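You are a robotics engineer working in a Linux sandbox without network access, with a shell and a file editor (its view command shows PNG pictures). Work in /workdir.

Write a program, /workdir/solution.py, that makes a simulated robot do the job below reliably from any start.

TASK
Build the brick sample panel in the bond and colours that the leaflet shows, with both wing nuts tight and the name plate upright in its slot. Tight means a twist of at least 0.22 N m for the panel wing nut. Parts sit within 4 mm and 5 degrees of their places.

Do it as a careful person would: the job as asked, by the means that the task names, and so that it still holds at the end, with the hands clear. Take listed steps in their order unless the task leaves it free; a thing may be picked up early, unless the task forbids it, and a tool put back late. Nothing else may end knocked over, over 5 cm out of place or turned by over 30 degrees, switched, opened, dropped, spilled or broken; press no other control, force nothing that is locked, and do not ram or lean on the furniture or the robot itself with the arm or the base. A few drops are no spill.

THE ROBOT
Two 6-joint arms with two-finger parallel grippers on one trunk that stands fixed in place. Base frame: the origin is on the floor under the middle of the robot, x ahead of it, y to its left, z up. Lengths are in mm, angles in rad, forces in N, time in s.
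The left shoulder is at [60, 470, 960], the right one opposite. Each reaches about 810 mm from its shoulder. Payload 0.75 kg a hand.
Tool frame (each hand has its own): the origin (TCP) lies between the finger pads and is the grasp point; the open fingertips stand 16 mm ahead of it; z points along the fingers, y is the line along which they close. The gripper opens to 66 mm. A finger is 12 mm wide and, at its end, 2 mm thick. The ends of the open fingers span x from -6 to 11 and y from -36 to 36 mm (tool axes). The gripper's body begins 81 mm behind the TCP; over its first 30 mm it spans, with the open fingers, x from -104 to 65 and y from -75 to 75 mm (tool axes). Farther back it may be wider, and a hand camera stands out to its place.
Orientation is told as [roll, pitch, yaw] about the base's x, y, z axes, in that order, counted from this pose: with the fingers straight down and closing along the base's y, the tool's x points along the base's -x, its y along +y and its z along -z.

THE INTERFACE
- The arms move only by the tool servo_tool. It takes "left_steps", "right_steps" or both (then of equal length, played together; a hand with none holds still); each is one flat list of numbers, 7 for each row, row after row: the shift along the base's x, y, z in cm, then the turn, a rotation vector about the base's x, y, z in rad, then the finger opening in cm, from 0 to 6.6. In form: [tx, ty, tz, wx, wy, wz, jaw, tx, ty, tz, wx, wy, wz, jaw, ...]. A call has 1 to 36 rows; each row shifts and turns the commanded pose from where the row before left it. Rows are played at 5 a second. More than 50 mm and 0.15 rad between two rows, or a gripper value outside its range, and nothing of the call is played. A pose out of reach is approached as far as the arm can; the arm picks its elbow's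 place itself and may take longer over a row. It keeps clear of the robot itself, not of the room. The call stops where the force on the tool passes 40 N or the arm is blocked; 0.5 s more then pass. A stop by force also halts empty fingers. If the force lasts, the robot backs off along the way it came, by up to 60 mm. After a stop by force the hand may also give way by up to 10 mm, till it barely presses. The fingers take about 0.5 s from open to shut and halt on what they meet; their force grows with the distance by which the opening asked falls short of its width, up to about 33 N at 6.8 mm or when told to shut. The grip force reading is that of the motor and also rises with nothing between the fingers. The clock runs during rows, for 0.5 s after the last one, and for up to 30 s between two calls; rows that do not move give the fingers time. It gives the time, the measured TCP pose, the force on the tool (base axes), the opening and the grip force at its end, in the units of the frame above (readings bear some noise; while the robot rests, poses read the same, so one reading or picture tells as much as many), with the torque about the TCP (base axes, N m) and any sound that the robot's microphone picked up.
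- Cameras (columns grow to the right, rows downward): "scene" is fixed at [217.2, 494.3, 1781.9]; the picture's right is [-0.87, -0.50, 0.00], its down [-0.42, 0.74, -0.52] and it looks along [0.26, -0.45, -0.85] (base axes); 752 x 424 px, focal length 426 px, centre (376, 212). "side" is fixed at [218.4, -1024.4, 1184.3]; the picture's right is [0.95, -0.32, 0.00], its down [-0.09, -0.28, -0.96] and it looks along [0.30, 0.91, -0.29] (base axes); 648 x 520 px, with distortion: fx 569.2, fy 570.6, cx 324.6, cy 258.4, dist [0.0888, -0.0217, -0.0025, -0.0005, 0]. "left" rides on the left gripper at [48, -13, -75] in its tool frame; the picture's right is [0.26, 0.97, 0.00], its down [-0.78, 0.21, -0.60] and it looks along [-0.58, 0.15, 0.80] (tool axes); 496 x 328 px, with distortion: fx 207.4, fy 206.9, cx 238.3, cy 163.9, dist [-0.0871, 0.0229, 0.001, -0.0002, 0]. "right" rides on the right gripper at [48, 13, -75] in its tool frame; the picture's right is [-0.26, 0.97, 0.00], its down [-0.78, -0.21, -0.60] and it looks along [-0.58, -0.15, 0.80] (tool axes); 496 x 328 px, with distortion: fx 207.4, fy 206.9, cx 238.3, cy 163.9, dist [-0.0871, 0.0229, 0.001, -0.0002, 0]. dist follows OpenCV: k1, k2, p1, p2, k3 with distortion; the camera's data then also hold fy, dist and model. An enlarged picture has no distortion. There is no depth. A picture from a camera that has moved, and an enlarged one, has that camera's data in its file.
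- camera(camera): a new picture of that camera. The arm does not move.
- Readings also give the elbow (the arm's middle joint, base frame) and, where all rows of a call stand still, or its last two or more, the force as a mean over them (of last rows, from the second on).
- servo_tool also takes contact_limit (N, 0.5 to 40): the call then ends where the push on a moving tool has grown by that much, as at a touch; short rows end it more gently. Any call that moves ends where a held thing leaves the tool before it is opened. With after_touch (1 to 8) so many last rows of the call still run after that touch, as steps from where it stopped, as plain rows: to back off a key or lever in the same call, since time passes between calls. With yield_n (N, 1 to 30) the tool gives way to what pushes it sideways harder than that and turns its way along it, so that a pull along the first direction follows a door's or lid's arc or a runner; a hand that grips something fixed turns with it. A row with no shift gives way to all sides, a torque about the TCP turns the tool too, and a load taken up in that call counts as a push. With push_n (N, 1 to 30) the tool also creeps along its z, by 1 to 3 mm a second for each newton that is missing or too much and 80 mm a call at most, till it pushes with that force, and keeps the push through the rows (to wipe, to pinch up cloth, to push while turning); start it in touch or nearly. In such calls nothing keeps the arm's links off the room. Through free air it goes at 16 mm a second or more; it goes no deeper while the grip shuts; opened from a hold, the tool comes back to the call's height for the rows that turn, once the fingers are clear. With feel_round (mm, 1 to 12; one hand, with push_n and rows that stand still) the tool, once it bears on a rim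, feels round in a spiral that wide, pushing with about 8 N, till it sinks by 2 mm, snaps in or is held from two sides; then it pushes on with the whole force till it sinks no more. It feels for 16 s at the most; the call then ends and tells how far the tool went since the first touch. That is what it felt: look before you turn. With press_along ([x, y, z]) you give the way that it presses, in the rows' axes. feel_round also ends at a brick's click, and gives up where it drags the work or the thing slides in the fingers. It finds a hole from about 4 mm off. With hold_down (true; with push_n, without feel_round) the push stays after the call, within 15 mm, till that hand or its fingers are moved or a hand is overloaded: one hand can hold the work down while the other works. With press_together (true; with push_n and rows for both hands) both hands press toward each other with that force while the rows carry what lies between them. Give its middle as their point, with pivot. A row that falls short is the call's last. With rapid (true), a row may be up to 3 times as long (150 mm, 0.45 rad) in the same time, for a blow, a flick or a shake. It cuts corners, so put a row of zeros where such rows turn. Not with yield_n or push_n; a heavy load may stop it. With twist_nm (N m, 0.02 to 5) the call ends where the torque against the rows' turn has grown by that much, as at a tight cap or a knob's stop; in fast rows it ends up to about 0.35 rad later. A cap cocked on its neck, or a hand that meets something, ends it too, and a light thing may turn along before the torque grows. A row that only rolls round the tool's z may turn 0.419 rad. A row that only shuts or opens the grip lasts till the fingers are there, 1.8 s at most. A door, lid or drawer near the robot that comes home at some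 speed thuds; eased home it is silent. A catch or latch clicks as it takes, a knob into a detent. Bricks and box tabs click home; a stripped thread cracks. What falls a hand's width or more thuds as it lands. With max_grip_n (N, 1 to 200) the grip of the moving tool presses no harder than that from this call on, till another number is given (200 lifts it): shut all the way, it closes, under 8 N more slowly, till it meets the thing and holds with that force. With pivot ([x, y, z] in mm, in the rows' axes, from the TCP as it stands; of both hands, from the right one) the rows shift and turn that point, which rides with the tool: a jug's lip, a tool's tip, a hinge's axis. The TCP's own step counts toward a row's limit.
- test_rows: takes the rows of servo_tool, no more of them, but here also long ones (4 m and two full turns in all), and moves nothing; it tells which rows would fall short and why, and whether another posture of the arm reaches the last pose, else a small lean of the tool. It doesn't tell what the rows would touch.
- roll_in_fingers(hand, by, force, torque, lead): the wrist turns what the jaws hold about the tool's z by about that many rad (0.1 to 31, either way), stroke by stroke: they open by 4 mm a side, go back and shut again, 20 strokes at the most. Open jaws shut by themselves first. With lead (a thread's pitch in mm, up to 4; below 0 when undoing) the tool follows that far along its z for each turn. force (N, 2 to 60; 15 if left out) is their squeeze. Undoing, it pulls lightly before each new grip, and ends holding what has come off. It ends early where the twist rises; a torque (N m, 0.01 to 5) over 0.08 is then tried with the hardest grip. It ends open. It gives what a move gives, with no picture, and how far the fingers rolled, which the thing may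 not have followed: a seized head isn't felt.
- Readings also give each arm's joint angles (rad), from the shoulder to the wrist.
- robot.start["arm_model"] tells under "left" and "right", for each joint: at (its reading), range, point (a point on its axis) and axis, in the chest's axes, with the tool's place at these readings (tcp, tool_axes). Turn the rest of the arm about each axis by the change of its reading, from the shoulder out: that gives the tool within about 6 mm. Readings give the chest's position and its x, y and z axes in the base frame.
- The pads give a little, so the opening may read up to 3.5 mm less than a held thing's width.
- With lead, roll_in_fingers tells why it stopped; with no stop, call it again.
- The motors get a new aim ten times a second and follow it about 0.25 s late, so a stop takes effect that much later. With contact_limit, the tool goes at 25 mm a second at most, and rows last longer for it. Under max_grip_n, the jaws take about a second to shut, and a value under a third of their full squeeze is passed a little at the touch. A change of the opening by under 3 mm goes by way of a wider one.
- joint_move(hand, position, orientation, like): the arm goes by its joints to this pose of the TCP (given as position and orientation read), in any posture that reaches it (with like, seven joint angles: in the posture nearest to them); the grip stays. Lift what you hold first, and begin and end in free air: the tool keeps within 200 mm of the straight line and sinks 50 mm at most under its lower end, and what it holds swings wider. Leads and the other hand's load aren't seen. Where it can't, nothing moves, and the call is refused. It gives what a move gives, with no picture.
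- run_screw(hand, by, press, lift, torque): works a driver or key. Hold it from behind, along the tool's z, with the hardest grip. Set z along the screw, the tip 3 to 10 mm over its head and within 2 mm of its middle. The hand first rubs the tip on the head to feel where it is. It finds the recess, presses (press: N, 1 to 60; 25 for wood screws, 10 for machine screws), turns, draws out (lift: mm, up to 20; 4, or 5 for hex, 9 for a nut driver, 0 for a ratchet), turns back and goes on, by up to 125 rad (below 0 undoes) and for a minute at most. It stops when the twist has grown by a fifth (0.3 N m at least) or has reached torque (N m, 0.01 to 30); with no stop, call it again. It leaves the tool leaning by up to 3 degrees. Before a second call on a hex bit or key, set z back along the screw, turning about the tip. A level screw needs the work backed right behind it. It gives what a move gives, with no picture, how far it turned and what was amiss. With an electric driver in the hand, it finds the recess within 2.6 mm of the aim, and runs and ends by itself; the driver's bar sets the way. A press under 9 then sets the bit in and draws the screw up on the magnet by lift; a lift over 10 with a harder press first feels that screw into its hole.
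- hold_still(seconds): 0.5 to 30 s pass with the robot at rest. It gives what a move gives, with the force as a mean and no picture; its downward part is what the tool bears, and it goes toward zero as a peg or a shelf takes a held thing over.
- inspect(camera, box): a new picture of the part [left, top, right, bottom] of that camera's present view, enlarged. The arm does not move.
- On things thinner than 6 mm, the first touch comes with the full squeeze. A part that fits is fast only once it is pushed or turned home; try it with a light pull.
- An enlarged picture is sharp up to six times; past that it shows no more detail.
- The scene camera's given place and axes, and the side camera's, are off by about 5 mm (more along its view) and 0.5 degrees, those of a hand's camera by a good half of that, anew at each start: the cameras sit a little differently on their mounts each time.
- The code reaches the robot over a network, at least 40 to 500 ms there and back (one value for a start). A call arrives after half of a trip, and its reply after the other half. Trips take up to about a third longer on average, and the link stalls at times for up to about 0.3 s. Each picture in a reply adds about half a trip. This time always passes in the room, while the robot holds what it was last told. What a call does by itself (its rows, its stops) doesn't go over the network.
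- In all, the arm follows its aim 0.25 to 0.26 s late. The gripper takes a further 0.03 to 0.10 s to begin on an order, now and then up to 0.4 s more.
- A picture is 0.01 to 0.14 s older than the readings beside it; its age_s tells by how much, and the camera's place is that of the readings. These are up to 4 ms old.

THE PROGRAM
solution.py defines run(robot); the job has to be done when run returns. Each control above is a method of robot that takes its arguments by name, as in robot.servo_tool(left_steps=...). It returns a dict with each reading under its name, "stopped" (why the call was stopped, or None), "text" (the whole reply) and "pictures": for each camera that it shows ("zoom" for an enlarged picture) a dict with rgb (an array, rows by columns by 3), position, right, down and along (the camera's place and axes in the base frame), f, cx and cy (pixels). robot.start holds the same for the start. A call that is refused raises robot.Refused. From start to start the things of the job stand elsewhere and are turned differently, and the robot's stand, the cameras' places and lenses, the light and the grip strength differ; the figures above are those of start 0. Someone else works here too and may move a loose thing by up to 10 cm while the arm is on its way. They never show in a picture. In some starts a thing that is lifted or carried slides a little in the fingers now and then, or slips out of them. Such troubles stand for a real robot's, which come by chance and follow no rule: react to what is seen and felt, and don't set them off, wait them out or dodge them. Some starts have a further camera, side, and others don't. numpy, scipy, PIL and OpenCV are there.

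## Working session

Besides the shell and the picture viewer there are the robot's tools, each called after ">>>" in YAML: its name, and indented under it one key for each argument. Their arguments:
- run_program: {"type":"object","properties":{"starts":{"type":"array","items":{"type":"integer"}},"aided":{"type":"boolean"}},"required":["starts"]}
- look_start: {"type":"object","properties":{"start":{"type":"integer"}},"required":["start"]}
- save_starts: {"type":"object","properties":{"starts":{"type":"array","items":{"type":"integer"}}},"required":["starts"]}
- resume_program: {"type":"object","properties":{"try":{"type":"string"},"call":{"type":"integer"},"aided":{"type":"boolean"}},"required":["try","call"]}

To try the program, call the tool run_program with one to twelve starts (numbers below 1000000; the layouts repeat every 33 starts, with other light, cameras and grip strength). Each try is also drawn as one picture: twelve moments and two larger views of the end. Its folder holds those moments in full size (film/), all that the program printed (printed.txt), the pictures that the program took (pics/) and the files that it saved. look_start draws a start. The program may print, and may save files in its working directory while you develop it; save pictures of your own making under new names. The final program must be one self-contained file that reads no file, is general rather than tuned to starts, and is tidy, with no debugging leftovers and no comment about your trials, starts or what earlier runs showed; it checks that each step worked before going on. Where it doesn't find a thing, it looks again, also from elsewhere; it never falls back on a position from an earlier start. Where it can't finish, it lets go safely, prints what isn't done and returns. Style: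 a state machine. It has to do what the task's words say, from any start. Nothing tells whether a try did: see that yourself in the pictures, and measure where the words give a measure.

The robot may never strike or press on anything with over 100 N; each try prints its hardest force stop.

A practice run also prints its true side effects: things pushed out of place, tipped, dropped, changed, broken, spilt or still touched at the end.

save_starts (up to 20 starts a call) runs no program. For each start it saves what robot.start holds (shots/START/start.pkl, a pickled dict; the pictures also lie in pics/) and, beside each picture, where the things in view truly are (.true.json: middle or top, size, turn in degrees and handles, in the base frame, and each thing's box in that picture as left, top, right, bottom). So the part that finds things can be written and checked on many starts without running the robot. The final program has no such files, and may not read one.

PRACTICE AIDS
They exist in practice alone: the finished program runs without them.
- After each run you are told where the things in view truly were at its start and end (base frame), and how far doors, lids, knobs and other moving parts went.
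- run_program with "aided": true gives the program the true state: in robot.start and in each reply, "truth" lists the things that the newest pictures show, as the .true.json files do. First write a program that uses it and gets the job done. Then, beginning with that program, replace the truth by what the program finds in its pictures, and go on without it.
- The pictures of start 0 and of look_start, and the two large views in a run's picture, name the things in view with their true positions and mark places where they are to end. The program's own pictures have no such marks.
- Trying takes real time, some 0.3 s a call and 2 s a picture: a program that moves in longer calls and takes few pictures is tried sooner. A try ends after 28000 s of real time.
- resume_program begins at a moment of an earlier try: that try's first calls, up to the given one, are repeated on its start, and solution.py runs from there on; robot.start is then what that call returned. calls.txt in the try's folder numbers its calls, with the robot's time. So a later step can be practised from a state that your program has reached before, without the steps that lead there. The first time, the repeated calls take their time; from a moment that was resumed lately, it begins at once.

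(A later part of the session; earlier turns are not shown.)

```bash
cd /workdir; cat src/50_hand.py
```

```text
# An arm with its gripper
ARM_DOUBT=DEG*np.r_[1.1,0.7,0.9,2.5,1.6,3.5,0.03,0.08,0.3,0.4,0.4,0.25,0.25,0.25]
POSTURE_DOUBT=DEG*np.array([0.07,0.09,0.11,0.2,0.2,0.25])
OPEN,SHOULDER_LIFTS=66.,11.9
DROOP=np.array([0,0.0029,0.0011,0.01,0.008,0.008])
SAG=np.array([0,0.006,0.005,0.025,0.012,0.02])
STICKING=np.array([0.0021,0.002,0.0015,0.0025,0.004,0.002])
STICKING_PER_NM=np.array([0,0.0018,0.0013,0.005,0.002,0])
JOINT_MARGIN=np.array([0,0.03,0.09,0.1,0.1,0.1])
LEVERS,TURN_COSTS=np.array([700,700,500,250,280,200]),np.array([600,600,450,270,270,250])
LIMBS=np.vstack([np.linspace([1,0,0],[0,1,0],5)[2:],np.linspace([0,1,0],[0,0,1],9)[1:]])
def room_between(balls,others):
    """The least distance between two sets of balls."""
    squares=(balls[:,:3]**2).sum(1)[:,None]+(others[:,:3]**2).sum(1)-2*balls[:,:3]@others[:,:3].T
    return (np.sqrt(np.abs(squares))-balls[:,3:]-others[:,3]).min()

class Hand:
    """Moves are given as true tool poses; the joints' errors and their friction are allowed for here."""
    def __init__(self,world,name):
        self.world,self.name,self.side=world,name,SIDE[name]
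        self.stand=Body(world,'stand',np.eye(4),doubt_of(1,0.08)); self.stand.offset=frame(p=shoulder(self.side))
        self.slot=world.reserve(np.r_[ARM_DOUBT,POSTURE_DOUBT])
        self.camera=Body(world,'camera',camera_mount(self.side),doubt_of(2.7,0.28),self)
        self.fingers=[Body(world,'finger '+sign,np.eye(4),None,self) for sign in '-+']; self.body=Body(world,'gripper',np.eye(4),None,self)
        self.load,self.jaw,self.aim,self.seen_at=0.,OPEN,self.q,self.q
        self.lag=np.tile([0.,1.,1.,1.],(6,1)); self.lag_cov=np.tile(np.diag([0.002,0.2,0.3,0.2])**2,(6,1,1)); self.known=None
    def reading(self,key): return self.world.readings[self.name+'_'+key]
    @property
    def q(self): return np.delete(np.array(self.reading('joint angles'),float),2)
    @property
    def wrist(self): return 1 if self.reading('joint angles')[5]>0 else -1
    @property
    def gap(self): return self.reading('finger_gap')
    @property
    def held(self): return next((thing for thing in self.world.things if thing.parent is self),None)
    def free(self): return self.held is None and abs(self.gap-self.jaw)<1
    def error_terms(self,q):
        """The joints' errors are offsets, give under load, play and a part that changes with the posture."""
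        torque=gravity(self.side,q,self.load)
        return np.hstack([np.eye(6),np.diag(torque-[0,7.5,3.8,0,0,0])[:,1:],np.diag(np.tanh(torque/0.05))[:,3:],np.eye(6)])
    def pose_at(self,q):
        return self.stand.pose@shifted(chain(self.side,q+self.error_terms(q)@self.world.mean[self.slot])[0],-shoulder(self.side))
    @property
    def pose(self):
        key=(self.world.readings['time'],self.load,self.world.mean[self.stand.slot.start:self.slot.stop].tobytes())
        if self.known is None or self.known[0]!=key: self.known=key,self.pose_at(self.q)
        return self.known[1]
    def jacobian(self):
        terms=self.error_terms(self.q); _,directions,points=chain(self.side,self.q+terms@self.world.mean[self.slot])
        J=self.stand.jacobian(); J[:,self.slot]=np.hstack([np.cross(points,directions),directions]).T@terms
        return J
    def drift(self):
        """Lets the part of the errors that changes with the posture fade after a move."""
        moved=np.abs(self.q-self.seen_at).max(); keep=np.exp(-moved/0.3); self.seen_at=self.q
        self.world.forget(slice(self.slot.stop-6,self.slot.stop),keep,np.sqrt(POSTURE_DOUBT**2*(1-keep**2)+(0.04*DEG)**2*(moved>0)))
    def parts(self):
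        for finger,k in zip(self.fingers,(-1,1)): finger.offset=frame(p=k*self.gap/2*EY)
        points=chain(self.side,self.q)[2]
        limbs=[Body(self.world,'limb',frame(axes(b-a,np.cross(b-a,EZ)+1e-6*EY),a)) for a,b in (points[1:3],points[2:4])]
        return self.fingers+[self.body]+limbs
    def joints_for(self,T):
        """The joint readings at which the tool is truly at T, or None if it cannot get there."""
        nominal=shifted(inverse(self.stand.pose)@T,shoulder(self.side)); exact=joint_angles(self.side,nominal,self.wrist)
        if np.isnan(exact).any(): return None
        q=exact-self.error_terms(exact)@self.world.mean[self.slot]; q=exact-self.error_terms(q)@self.world.mean[self.slot]
        return q if self.allows(q) else None
    def allows(self,q,margin=0): return (q>JOINT_LOW[self.wrist]+margin).all() and (q<JOINT_HIGH[self.wrist]-margin).all()
    def filling(self,gap=None,bare=False):
        """A function from the joint readings to balls (x, y, z, radius) that fill the arm and, unless bare, what it holds."""
        held=None if bare else self.held; gap=self.gap if held is not None else self.jaw if gap is None else gap
        own=[self.body.shape.balls]+[finger.shape.balls+[0,k*gap/2,0,0] for finger,k in zip(self.fingers,(-1,1))]
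        if held is not None: own.append(np.column_stack([apply(held.local,held.shape.balls[:,:3]),held.shape.balls[:,3]]))
        own=np.vstack(own); radii=np.r_[own[:,3],np.full(len(LIMBS),35)]; errors=self.error_terms(self.q)@self.world.mean[self.slot]
        def balls(q):
            T,_,points=chain(self.side,q+errors)
            return np.column_stack([np.vstack([apply(T,own[:,:3]),LIMBS@points[1:4]]),radii]).astype(np.float32)
        return balls
    def clearance(self,gap=None,ignore=(),alone=False):
        """A function from the joint readings to the room around the arm; alone leaves out the other arm and what is held."""
        planes,balls=self.world.obstacles([self.held,*ignore]),self.filling(gap,alone); other=self.other.filling()(self.other.q)
        normals,offsets=planes[:,:,:3].transpose(1,0,2).reshape(-1,3),planes[:,:,3].T.reshape(-1,1)
        def room(q):
            own=balls(q); outside=(normals@own[:,:3].T+offsets).reshape(MOST_PLANES,-1,len(own)).max(0)
            return min((outside-own[:,3]).min(),np.inf if alone else room_between(own,other))
        return room
    def room_at(self,poses,gap,ignore=(),margin=1.):
        """The least room around the bare arm at these tool poses; -inf if one is not well within reach."""
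        qs=[]
        for T in poses:
            q=self.joints_for(T)
            if q is None or not self.allows(q,margin*JOINT_MARGIN) or qs and np.abs(q-qs[-1]).max()>2: return -np.inf
            qs.append(q)
        return min(map(self.clearance(gap,ignore,True),qs))
    @property
    def other(self): return self.world.hands['right' if self.side>0 else 'left']
    def lag_terms(self,q):
        """What makes a joint trail its aim: an offset, the arm's weight, the load and the friction."""
        own,loaded=gravity(self.side,q,0),gravity(self.side,q,self.load)
        return np.column_stack([np.ones(6),-DROOP*own,-SAG*(loaded-own),STICKING+STICKING_PER_NM*np.abs(loaded)])
    def friction(self,q):
        """How far each joint's aim must lead it: a part that holds the weight and a part for the direction."""
        terms=self.lag_terms(q)*self.lag; return terms[:,:3].sum(1),terms[:,3]
    def liftable(self,qs):
        """Far out with a heavy load the shoulder holds but does not lift; the other joints make up for a little of that."""
        last=self.q
        for q in qs:
            if 0<last[1]-q[1]<0.08 and gravity(self.side,last,self.load)[1]>SHOULDER_LIFTS:
                wanted,q=chain(self.side,q)[0]@self.held.local,np.r_[q[0],last[1],q[2:]]
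                for _ in range(3):
                    T,directions,points=chain(self.side,q); T=T@self.held.local
                    J=np.hstack([np.cross(directions,T[:3,3]-points),120*directions]).T*[1,0,1,1,1,1]
                    q=q+np.linalg.lstsq(J,difference(T,wanted)*np.repeat([1,120],3),rcond=None)[0]
                q[2]=max(q[2],JOINT_LOW[1][2])
            last=q
            yield q
    def aims(self,qs):
        """The aims that take the joints through these readings against their friction, and the joints' last directions."""
        aims,last,direction=[],self.q,None
        for q in qs:
            hold,stick=self.friction(q)
            if direction is None: direction=np.clip((self.aim-last-hold)/stick,-0.5,0.5)
            moving=np.abs(q-last)>0.0012; direction=np.where(moving,np.sign(q-last),direction)
            if not aims: aims.append(last+hold+0.8*direction*stick)
            last=np.where(moving,q,last); aims.append(last+hold+direction*stick)
        return aims,direction
    def rows(self,aims,jaws):
        rows,A=[],chain(self.side,self.aim)[0]
        for aim,jaw in zip(aims,jaws):
            B=chain(self.side,aim)[0]; d=difference(A,B); count=int(max(1,np.ceil(norm(d[:3])/49.5),np.ceil(norm(d[3:])/0.149))); A=B
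            rows+=[[float(v) for v in np.r_[d[:3]/10/count,d[3:]/count,np.clip(jaw,0,OPEN)/10]]]*count
        return rows
    def send(self,aims,jaws,**options):
        """Plays aims; returns why the robot stopped or fell short, or None."""
        rows=self.rows(aims,jaws); self.aim,self.jaw=aims[-1],jaws[-1]
        for first in range(0,len(rows),36):
            reply=self.world.call('servo_tool',**{self.name+'_steps':sum(rows[first:first+36],[])},**options)
            why=reply['stopped'] or next((key for key in reply if 'out of reach' in key),None)
            if why:
                self.aim=self.q; return why
        return None
    def play(self,qs,jaw=None,touch=False,**options):
        """Takes the joints through these readings; unless the tool is to touch something, the result teaches the friction."""
        start=self.q; aims,direction=self.aims(qs if touch else list(self.liftable(qs))); jaws=np.broadcast_to(self.jaw if jaw is None else jaw,len(qs))
        why=self.send(aims,np.r_[self.jaw if np.ndim(jaw) else jaws[0],jaws],**options)
        dbg.played(self,start,qs,direction,touch,why)
        if not why and not touch: self.learn_friction(start,direction)
        return why
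    def learn_friction(self,start,direction):
        terms=self.lag_terms(self.q); terms[:,3]*=direction; miss=self.aim-self.q-(terms*self.lag).sum(1)
        self.lag_cov+=np.diag([0.0004+0.001*min(1,np.abs(self.q-start).max()),0.005,0.01,0.01])**2
        for j in np.nonzero(np.abs(direction)==1)[0]:
            if abs(self.q[j]-start[j])>0.001 or miss[j]*direction[j]>0:
                P=self.lag_cov[j]; gain=P@terms[j]/(terms[j]@P@terms[j]+0.002**2)
                self.lag[j]+=gain*np.clip(miss[j],-0.012,0.012); self.lag_cov[j]=P-np.outer(gain,terms[j]@P)
    def path(self,poses,step=30,turn=0.12):
        """Joint readings along straight lines through these poses."""
        qs,A=[self.q],self.pose
        for B in poses:
            for T in between(A,B,step,turn):
                q=self.joints_for(T)
                if q is None or np.abs(q-qs[-1]).max()>1.5: raise Trouble(f'the {self.name} hand cannot reach a pose')
                qs+=list(np.linspace(qs[-1],q,int(np.abs(q-qs[-1]).max()/0.2)+2)[1:])
            A=B
        return qs[1:]
    def move(self,*poses,step=30,turn=0.12,**options): return self.play(self.path(poses,step,turn),**options)
    def sweep(self,corners,step):
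        """Rows along straight lines in joint space, with a soft start and end."""
        marks=[0.]
        for a,b in zip(corners,corners[1:]):
            shift,turn=2*norm(difference(chain(self.side,0.75*a+0.25*b)[0],chain(self.side,0.25*a+0.75*b)[0]).reshape(2,3))
            marks.append(marks[-1]+max(np.abs(b-a).max()/0.17,shift/step,turn/0.135,1e-3))
        t=np.cumsum(np.r_[0.5,np.ones(int(marks[-1])),0.5]); t*=marks[-1]/t[-1]
        return list(np.column_stack([np.interp(t,marks,angles) for angles in np.array(corners).T]))
    def waypoints(self,start,goal):
        """Postures beside both ends, and then along the direct way with the tool raised, drawn back or moved toward its home."""
        for q,x,y,z,size in itertools.product((start,goal),(-1,0),(-1,0,1),(0,1),(45,120)):
            if x or y or z: yield self.joints_for(shifted(self.pose_at(q),size*np.array([x,y,z])))
        random=np.random.default_rng(1)
        while True:
            T=self.pose_at(start+(goal-start)*np.clip(random.uniform(-0.4,1.4),0,1)); size=25+330*random.random()**2
            shift=random.uniform([-0.9,-0.6,-0.2],[0.3,0.6,1])*size+random.choice([0,0,random.random()])*(home(self)-T)[:3,3]
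            yield self.joints_for(shifted(T,shift) if random.random()<0.85 else back(T,size))
    def route(self,goal,gap=None,ignore=()):
        """The corners of a short clear way to these joint readings, or None. Near its ends it may be as tight as they are."""
        room=self.clearance(gap,ignore); ends=[(chain(self.side,q)[0][:3,3],room(q)) for q in (self.q,goal)]
        def spare(q):
            here=chain(self.side,q)[0][:3,3]
            return room(q)-min(22,*(tight-2+0.15*math.dist(here,tip) for tip,tight in ends))
        def clear(a,b):
            length,unseen=np.abs(b-a)@LEVERS,[(0.,1.)]
            for low,high in unseen:
                if (high-low)*length>10:
                    middle=(low+high)/2; left=spare(a+(b-a)*middle); sure=(left+2)/length
                    if left<0: return False
                    unseen+=[(low,middle-sure),(middle+sure,high)]
            return True
        if clear(self.q,goal): return [self.q,goal]
        nodes,checked,waypoints=[self.q,goal],{(0,1):False},self.waypoints(self.q,goal)
        for count in (60,200):
            nodes+=[q for q in itertools.islice(waypoints,count) if q is not None and spare(q)>0]
            costs=cdist(nodes*TURN_COSTS[None],nodes*TURN_COSTS[None])+60
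            for leg in (leg for leg in checked if not checked[leg]): costs[leg]=costs[leg[::-1]]=0
            for _ in range(5*count):
                before,way=dijkstra(costs,indices=1,return_predecessors=True)[1],[0]
                if before[0]<0: break
                while way[-1]!=1: way.append(before[way[-1]])
                for leg in zip(way,way[1:]):
                    if leg not in checked: checked[leg]=clear(nodes[leg[0]],nodes[leg[1]])
                    if not checked[leg]:
                        costs[leg]=costs[leg[::-1]]=0; break
                else: return [nodes[number] for number in way]
        return None
    def travel(self,T,jaw=None,step=45,ignore=()):
        """Goes to a pose by a clear way; if there is none, the other hand, unless it holds something, goes home first."""
        goal=self.joints_for(T)
        if goal is None: raise Trouble(f'the {self.name} hand cannot reach a pose')
        corners=self.route(goal,jaw,ignore)
        if corners is None and self.other.held is None and not at_home(self.other):
            self.other.follow(self.other.route(self.other.joints_for(home(self.other))),None,step); corners=self.route(goal,jaw,ignore)
        self.follow(corners,jaw,step)
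    def follow(self,corners,jaw,step):
        if corners is None: raise Trouble(f'the {self.name} hand finds no clear way')
        why=self.play(self.sweep(corners,step),jaw)
        if why: raise Trouble(why)
        if self.load>0.1: self.come_to_rest()
    def come_to_rest(self):
        for _ in range(5):
            before=self.pose[:3,3]; self.world.call('hold_still',seconds=0.5)
            if norm(self.pose[:3,3]-before)<1: return
    def settle(self,target,points=((0,0,0),),tolerance=1.,tries=4):
        """Corrects the tool till these points of its frame lie within tolerance of where the target pose has them."""
        for _ in range(tries):
            if (np.abs(apply(self.pose,points)-apply(target,points))<=tolerance).all(): return True
            self.move(target)
        return (np.abs(apply(self.pose,points)-apply(target,points))<=tolerance).all()
    def grip(self,jaw,rows=1,**options): return self.send([self.aim]*rows,[jaw]*rows,**options)
    def rest(self):
        """Puts the aims where they press on nothing."""
        return self.send([self.q+self.friction(self.q)[0]],[self.jaw])
    def take_over(self):
        """Makes the robot's commanded pose known, by a joint move to where the tool is."""
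        self.aim=self.q; T=chain(self.side,self.aim)[0]; angles=Rotation.from_matrix(T[:3,:3]@DOWN).as_euler('xyz')
        self.world.call('joint_move',hand=self.name,position=T[:3,3].tolist(),orientation=angles.tolist(),like=self.reading('joint angles'))
```

```bash
cd /workdir; cat src/60_moves.py src/62_survey.py src/65_handling.py src/68_step.py
```

```text
# Poses and looks that the skills share
def pointing(azimuth,lean,roll=0.):
    """The tool's axes when it leans from straight down toward an azimuth; without roll it closes level, its camera below."""
    return rz(azimuth)@ry(-lean)@DOWN@rz(roll)
def tool_with(R,local,point):
    """The tool pose with axes R that has this point of the tool's frame at a point of the base frame."""
    return frame(R,point-R@np.array(local,float))
def back(T,distance): return T@frame(p=-distance*EZ)
FINGERTIP=np.array([(TIP_X0+TIP_X1)/2,0,TIP_Z])
def shows(hand,T,points):
    """How badly a shut hand at tool pose T sees these points: the share that is hidden or near the picture's rim."""
    lens,eye=hand.world.lenses[hand.name],T@hand.camera.local
    around=(np.reshape(points,(-1,1,3))+np.vstack([10*np.eye(3),-10*np.eye(3)])).reshape(-1,3); rays=around-eye[:3,3]
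    scene=[(finger.shape,T) for finger in hand.fingers]+[(body.shape,body.pose) for body in hand.world.things]
    hidden=cast(scene,eye[:3,3],rays)[0]<1-40/norm(rays)
    return np.mean(hidden|~lens.inside(lens.project(eye,around),20))
def viewpoint(hand,points,wish,keep_off):
    """A clear tool pose with the camera near the place wish and with a free view of these points."""
    random,options,rated,room=np.random.default_rng(2),[],[],hand.clearance(0)
    for _ in range(600):
        eye=wish+random.normal(0,random.uniform(5,60),3); sight=unit(np.reshape(points,(-1,3)).mean(0)-eye)
        R=pointing(np.arctan2(sight[1],sight[0])+random.normal(0,0.5),np.arccos(-sight[2])+random.normal(0,0.5),random.normal(0,0.5)+random.choice([0,1.57,-1.57]))
        T=tool_with(R,hand.camera.local[:3,3],eye)
        q=hand.joints_for(T) if (R@hand.camera.local[:3,2])@sight>0.8 else None
        if q is not None: options.append((norm(eye-wish)/50+0.5*np.abs(q-hand.q).max()+2*max(0,0.35-q[4]),len(options),T,q))
    for cost,_,T,q in sorted(options):
        if rated and cost>min(rated)[0]: break
        cost+=6*shows(hand,T,points)
        if (not rated or cost<min(rated)[0]) and room(q)>25 and not in_the_way(hand,keep_off,q): rated.append((cost,len(rated),T))
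    if not rated: raise Trouble(f'the {hand.name} hand finds no place to look from')
    return min(rated)[2]
def middle_of(thing): return apply(thing.pose,thing.shape.middle)
def home(hand): return frame(pointing(-0.5*hand.side,0.3,-hand.side*np.pi/2+0.5*hand.side),[330,350*hand.side,1030])
def parked(hand):
    """A pose in which the arm hides none of the table from the scene camera."""
    return frame(pointing(-0.8*hand.side,1.,0.6*hand.side),[185,170*hand.side,1035])
def at_home(hand): return norm(hand.pose[:3,3]-home(hand)[:3,3])<20
def in_the_way(hand,postures,q=None):
    own=hand.filling()(hand.q if q is None else q)
    return any(room_between(own,balls)<30 for balls in postures)
def room_needed(hand,poses): return [hand.filling()(q) for q in map(hand.joints_for,poses) if q is not None]
def make_room(hand,poses):
    """Sends the other hand home if it is near these poses."""
    if in_the_way(hand.other,room_needed(hand,poses)): hand.other.travel(home(hand.other))
def watch(hand,points,wish,keep_off):
    """Brings a hand's camera near the place wish, with a free view of these points, unless it is as good as there."""
    if norm(hand.camera.pose[:3,3]-wish)>100 or hand.jaw or shows(hand,hand.pose,points)>0.15 or in_the_way(hand,keep_off):
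        hand.travel(viewpoint(hand,points,wish,keep_off),0)
# Finding the things of the job, at the start and whenever one is not where it was
STOCK=collections.Counter(('base','leaflet','plate','nut','nut')+('rail',)*len(COURSES)+sum(COURSES,()))
def missing(world): return STOCK-collections.Counter(thing.kind for thing in world.things)
def family(kind): return kind.split()[0]
def hue_due(kind): return dict(base='grey',leaflet='grey',rail='grey',plate='yellow',nut='yellow').get(family(kind),kind.split()[-1])
def resting_poses(kind,fallen):
    """The poses in which a thing may rest on the table, as at the base frame's origin."""
    high=shape_of(kind).high; most=0.6 if kind in ('base','leaflet') else np.pi/2
    rests=[np.eye(4)]*(kind!='plate')+[frame(ry(np.pi/2),high[0]*EZ)]*(fallen and family(kind) in ('full','half','plate'))
    return [place(0,0,TABLE_Z,yaw)@rest for rest in rests for yaw in np.linspace(-most,most,int(2*most*high[1]/4.5)+1,endpoint=False)]
def overlap(world,shape,pose):
    """How deep a model in this pose would reach into the known things."""
    if not len(shape.balls): return 0.
    planes=world.obstacles([world.table])
    outside=(planes[:,:,:3]@apply(pose,shape.balls[:,:3]).T+planes[:,:,3:]).max(1)
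    return (shape.balls[:,3]-outside).max(initial=0)
def spot(world,name,view,fallen):
    """Searches a picture for the things that are missing, the large ones first, and adds those that it shows."""
    eye=world.cameras[name].pose; grid=apply(world.table.pose,np.mgrid[-360:260:20,-600:601:20,0:1].reshape(3,-1).T)
    grid=grid[view.inside(view.project(eye,grid))&((grid-eye[:3,3])@eye[:3,2]>0),:2]; found=[]
    if len(grid)<20: return
    search=Search(view,eye,grid.min(0),grid.max(0))
    def rate(model,pose):
        scene=world.scene()+[(shape_of(model),pose)]
        hue=hue_of(view,eye,scene,len(scene)-1) if overlap(world,*scene[-1])<6 else None
        kind=next((kind for kind in missing(world) if family(kind)==family(model) and hue_due(kind)==hue),None)
        if kind is None: return 0,None,pose
        scene[-1]=shape_of(kind if ' ' in kind else model),pose
        score,match,pose=agreement(view,eye,scene,len(scene)-1,lying(2,120/shape_of(model).high[1],pose))
        dbg.rated(kind,score,match,pose)
        return score*(match>0.3),kind,pose
    for model in ('base','leaflet','rail','full buff','half buff','plate in holder','plate','nut'):
        def wanted(): return family(model) in map(family,missing(world))
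        poses=resting_poses(model,fallen)
        rated=[rate(model,pose) for pose in search.candidates(shape_of(model),poses,80)] if wanted() and poses else []
        while wanted():
            rated=sorted((entry for entry in rated if entry[0]>2),key=lambda entry:-entry[0])
            if not rated: break
            score,kind,pose=rate(model,rated.pop(0)[2])
            if score<=2: continue
            if rated and score<0.9*rated[0][0]: rated.append((score,kind,pose))
            else: found+=take_in(world,kind,model,pose,name,view); dbg.say('found',kind,pose[:3,3],yaw_of(pose)/DEG,score)
    if found: world.learn(name,view,found)
def take_in(world,kind,model,pose,name,view):
    if model=='plate in holder':
        world.things=[thing for thing in world.things if thing.kind!='holder']
        holder=world.add_seen(model,pose,name,view); holder.kind='holder'
        return [holder,world.add(kind,frame(p=HOLDER_FLOOR*EZ),doubt_of((0.4,0.7,0.2),(0.1,2,0.4)),holder)]
    thing=world.add_seen(kind,pose,name,view)
    if kind=='base': world.base=thing; world.table.parent,world.table.offset=thing,np.eye(4)
    return [thing]
def on_table(world):
    return [thing for thing in world.things if thing.kind in STOCK and thing is not world.base and (thing.parent is None or thing.parent.kind=='holder')]
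def drop_unseen(world):
    """Forgets the things that the last picture should show and does not; tells whether there were any."""
    gone=[thing for thing in on_table(world) if thing.match is not None and thing.match<0.17]
    world.things=[thing for thing in world.things if thing not in gone]; gone and dbg.say('gone',*[(thing.kind,f'{thing.match:.2f}') for thing in gone])
    return bool(gone)
def review(world,name,view,fallen):
    """Learns from a picture, forgets what is gone and searches for what is missing, if the camera's place is borne out."""
    quality=world.learn(name,view)
    if quality>0.4: drop_unseen(world)
    if missing(world) and (quality>0.4 or name=='scene' or world.base is None): spot(world,name,view,fallen)
# Picking things up, putting them down and passing them on. A grip is the tool's pose in the thing's frame.
LIFT=70.
MASS={'full':0.42,'half':0.21,'rail':0.25,'plate':0.03,'nut':0.03}
def top_grip(height,depth,tilt,camera_side,along=0.):
    """A grip that closes across a thing from above, tilted along it."""
    return tool_with(rx(tilt)@rz(-camera_side*np.pi/2)@DOWN,FINGERTIP,np.array([0,along,height-depth]))
def closing_axis(grip): return int(np.argmax(np.abs(grip[:3,1])*[2,1,1]))
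def width_in(thing,grip): return (thing.shape.high-thing.shape.low)[closing_axis(grip)]
def skew_of(grip): return np.arccos(min(1,abs(grip[closing_axis(grip),1])))
def pad_cover(thing,grip):
    """The least and the greatest y, in the tool's frame, of what lies of a thing between the pads."""
    grid=np.meshgrid(*(np.linspace(a,b,int((b-a)/1.5)+2) for a,b in zip(thing.shape.low,thing.shape.high)),sparse=True)
    x,y,z=(sum(row[axis]*grid[axis] for axis in range(3))+row[3] for row in inverse(grip)[:3])
    covered=y[(z<TIP_Z+2)&(np.abs(x-FINGERTIP[0])<7.4+0.17*(TIP_Z-z))]
    return (covered.min(),covered.max()) if len(covered) else (0.,0.)
def jaw_for(thing,grip):
    if skew_of(grip)<4*DEG: return min(OPEN,width_in(thing,grip)+14)
    return min(OPEN,2*np.abs(pad_cover(thing,grip)).max()+8)
def pad_doubt(grip,shift,turn):
    """The doubt of a held thing that may have slid along the pads and turned on them by so much."""
    across=np.arange(3)==closing_axis(grip)
    return doubt_of(np.where(across,0.3,shift),np.where(across,turn,0.7))
def shut_on(hand,thing,grip):
    """Shuts the fingers on a thing, which rides with the hand from now on; the pads square it up as far as friction lets them."""
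    hand.grip(0); dbg.state(hand,'shut')
    width,skew=width_in(thing,grip),skew_of(grip)
    if not 0.85*width-2<hand.gap<(width+20*np.sin(skew))/np.cos(skew)+2.5: raise Trouble(f'the {thing.kind} is not between the fingers')
    local=inverse(hand.pose)@thing.pose; normal=local[:3,closing_axis(grip)]*np.sign(local[1,closing_axis(grip)])
    turn=unit(np.cross(normal,EY))*np.arccos(min(1,normal[1])); poses=[]
    far_edge=apply(local,thing.shape.high*[1,0,1]+apply(grip,FINGERTIP)*EY)
    for part in np.linspace(1,0,1 if skew<4*DEG else 2+int(skew/(8*DEG))):
        held=turned(local,rotation(part*turn),far_edge)
        poses.append(shifted(held,-np.mean(pad_cover(thing,inverse(held)))*EY))
    thing.put(hand.pose@poses[0],pad_doubt(grip,1.2,1.2),hand); hand.load=MASS[family(thing.kind)]
    return poses
def let_go(hand,pose,doubt,parent=None):
    hand.held.put(pose,doubt,parent); hand.load=0.
def room_to_pick(hand,thing,pose,grip,lift=LIFT):
    T=pose@grip; return hand.room_at([T,back(T,30),back(T,60),shifted(T,lift*EZ)],jaw_for(thing,grip),[thing])
def rated_grips(hand,thing,pose,grips):
    """Those of the grips in which a thing can be picked up from a pose, with their costs; the best first."""
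    rooms=[room_to_pick(hand,thing,pose,grip) for grip in grips]
    return sorted([(0.5*rank-min(room,2),grip) for rank,(room,grip) in enumerate(zip(rooms,grips)) if room>-4],key=lambda rated:rated[0])
def skew_grip(hand,thing):
    """For a thing that is too far or too hemmed in for a square grip: the least skew one that hooks its far top edge, or None."""
    high,mass=thing.shape.high,MASS[family(thing.kind)]; aside=min(high[1]-6,15/mass)
    def grip_of(v,camera_side):
        tilt,tip,twist,along=v; R=rz(twist)@ry(-tip)@top_grip(0,0,tilt,camera_side)[:3,:3]
        grip=tool_with(R,FINGERTIP-(8+max(0,high[2]/8-10*tip))*EZ,high*[1,0,1]+along*EY)
        return grip@frame(p=np.mean(pad_cover(thing,grip))*EY)
    def cost(v,camera_side):
        grip=grip_of(v,camera_side); T=thing.pose@grip; beyond=norm(back(T,WRIST_TO_TCP)[:3,3]-shoulder(hand.side))-592
        room=hand.room_at([T,back(T,35)],jaw_for(thing,grip),[thing],0.3) if beyond<8 else -np.inf
        return 0.1*np.arccos(abs(grip[0,1]))/DEG+0.05*mass*abs(v[3])+0.1*abs(v[0])+0.2*max(0,beyond)-np.clip(room,-30,4)
    limits=[(-1.1,1.1),(0,0.95),(-0.5,0.5),(-aside,aside)]
    found=[(differential_evolution(cost,limits,(side,),maxiter=22,popsize=9,seed=1,polish=False),side) for side in (1,-1)]
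    best,side=min(found,key=lambda result:result[0].fun); dbg.say('skew',best.x*[57,57,57,1],side,best.fun)
    return grip_of(best.x,side) if best.fun<8 else None
def pick(hand,thing,grip):
    world=hand.world
    def target(distance=0): return back(thing.pose@grip,distance)
    make_room(hand,[target(),target(80)]); dbg.say('pick',thing.kind,hand.name,thing.pose[:3,3],'z',grip[:3,2],'skew',skew_of(grip)/DEG)
    hand.travel(target(60),jaw_for(thing,grip)); confirm(hand,thing); dbg.true(thing,'seen')
    hand.move(target(30),step=25); world.look(hand.name); hand.settle(target(30),tolerance=1.2)
    hand.move(target(),step=15); hand.settle(target(),tolerance=1.5,tries=1); dbg.say('miss',difference(target(),hand.pose)[:3])
    poses=shut_on(hand,thing,grip); why=hand.move(lifted(hand) if skew_of(grip)<25*DEG else back(hand.pose,60),step=20)
    if why: raise Trouble(why)
    if len(poses)>1:
        views={hand.name:world.picture(hand.name),'scene':world.picture('scene',middle_of(thing),2*thing.shape.high[1]+80)}
        world.locate(thing,[hand.pose@pose for pose in poses],doubt_of((2,2,4),4),views); dbg.true(thing,'skew held'); dbg.say('skew',skew_of(inverse(thing.local))/DEG,thing.match)
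def lifted(hand):
    """The tool's pose straight above, or a little nearer where the arm would be stretched too far."""
    toward=unit((shoulder(hand.side)-hand.pose[:3,3])*[1,1,0])
    poses=[shifted(hand.pose,LIFT*EZ+nearer*toward) for nearer in range(0,30,3)]
    return next((T for T in poses if (q:=hand.joints_for(T)) is not None and hand.allows(q,JOINT_MARGIN/2)),poses[-1])
def confirm(hand,thing): hand.world.look(hand.name)
def free_spots(hand,thing):
    """Poses in which a thing would stand on the table clear of all others, those between the arms first."""
    world=hand.world; planes=world.obstacles([thing,world.table]); balls=thing.shape.balls
    for x,y in sorted(itertools.product(np.arange(0,240,10)+apply(world.table.pose,world.table.shape.low)[0]+30,range(-400,381,20)),key=lambda spot:np.hypot(spot[0]-400,spot[1])):
        outside=(planes[:,:,:3]@(balls[:,:3]+[x,y,TABLE_Z]).T+planes[:,:,3:]).max(1)
        if (outside-balls[:,3]).min()>14: yield place(x,y,TABLE_Z)
def can_put(hand,thing,grip,spot):
    return hand.room_at([spot@grip,back(spot@grip,50),shifted(spot@grip,40*EZ)],jaw_for(thing,grip),[thing])>-2
def put_down(hand,spot):
    world,thing=hand.world,hand.held
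    def at(height): return shifted(spot,height*EZ)@inverse(thing.local)
    make_room(hand,[at(0),at(80)]); hand.travel(at(25)); thing.loosen(pad_doubt(inverse(thing.local),2,2))
    world.look(hand.name); world.look('scene',spot[:3,3],1.2*thing.shape.high[1]*2+100); dbg.true(thing,'to put')
    hand.settle(at(12),tolerance=1.5,tries=2); hand.move(at(2),at(-2.5),step=6,touch=True)
    jaw=jaw_for(thing,inverse(thing.local)); let_go(hand,place(*thing.pose[:2,3],TABLE_Z,yaw_of(thing.pose)),lying(2,1))
    hand.grip(jaw); hand.move(back(hand.pose,50),step=20,touch=True); world.look(hand.name); dbg.true(thing,'put')
def set_aside(hand,suits):
    """Puts the held thing down on a free spot, if it can be on one that suits."""
    thing=hand.held; spots=[spot for spot in itertools.islice(free_spots(hand,thing),80) if can_put(hand,thing,inverse(thing.local),spot)]
    if not spots: raise Trouble(f'there is no place to put the {thing.kind} down')
    put_down(hand,next(filter(suits,spots),spots[0]))
def fetch(hand,things,grips,any_grips):
    """Gets one of the things into a hand in one of the grips. If none lies right for that, one is first set down where it does."""
    for _ in range(3):
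        ways=[(*rated,thing) for thing in things for rated in rated_grips(hand,thing,thing.pose,grips)]
        if ways:
            _,grip,thing=min(ways,key=lambda way:way[0])
            pick(hand,thing,grip)
            return thing
        giver,thing,grip=way_to_bring(hand.world,things,any_grips); pick(giver,thing,grip)
        set_aside(giver,lambda spot:rated_grips(hand,thing,spot,grips))
        if giver is not hand: giver.travel(home(giver))
    raise Trouble(f'no {things[0].kind} comes within reach of the {hand.name} hand')
def way_to_bring(world,things,any_grips):
    """A hand, one of the things and a grip with which it can be brought to a free spot between the arms."""
    pairs=sorted(itertools.product(world.hands.values(),things),key=lambda pair:norm(pair[1].pose[:3,3]-shoulder(pair[0].side)))
    for hand,thing in pairs:
        spots=list(itertools.islice(free_spots(hand,thing),3))
        for _,grip in rated_grips(hand,thing,thing.pose,any_grips(hand)):
            if any(can_put(hand,thing,grip,spot) for spot in spots): return hand,thing,grip
    for hand,thing in pairs[:2]:
        grip=skew_grip(hand,thing)
        if grip is not None: return hand,thing,grip
    raise Trouble(f'no {things[0].kind} can be reached')
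def hand_over(giver,spot,grip):
    """The giver shows what it holds at the pose spot, and the other hand takes it in this grip."""
    world,taker,thing=giver.world,giver.other,giver.held; given=inverse(thing.local)
    def target(distance=0): return back(thing.pose@grip,distance)
    jaw=jaw_for(thing,grip)+12; taker.travel(back(spot@grip,110),jaw); giver.travel(spot@given); taker.move(target(70)); thing.loosen(pad_doubt(given,2,1.5))
    world.look(giver.name); world.look(taker.name); world.look('scene',middle_of(thing),2*thing.shape.high[1]+60); dbg.true(thing,'shown')
    taker.move(target(35)); world.look(taker.name); taker.settle(target(35),tolerance=1.2)
    taker.move(target(),step=15); taker.settle(target(),tolerance=1.5,tries=2); dbg.say('miss',difference(target(),taker.pose)[:3]); world.look(giver.name)
    shut_on(taker,thing,grip); giver.load=0.; thing.loosen(doubt_of(0.5,1.2))
    giver.grip(jaw_for(thing,given)+5); giver.move(back(giver.pose,60),step=20); world.look(giver.name); world.look(taker.name); dbg.true(thing,'taken')
# What all steps of the job have in common
def loose(world,kind): return [thing for thing in world.things if thing.kind==kind and thing.parent is None]

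class Step:
    """A part is fetched, fitted and checked; one that does not sit right is mended."""
    def __init__(self,world,kind,name):
        self.world,self.kind,self.name=world,kind,name
        self.hand=self.part=None
    def misfit(self):
        """How far the middle of the part is from its place, and how far the part is turned."""
        seat=self.seat(); turn=difference(seat,self.part.pose)[3:]
        return middle_of(self.part)-apply(seat,self.part.shape.middle),turn
```

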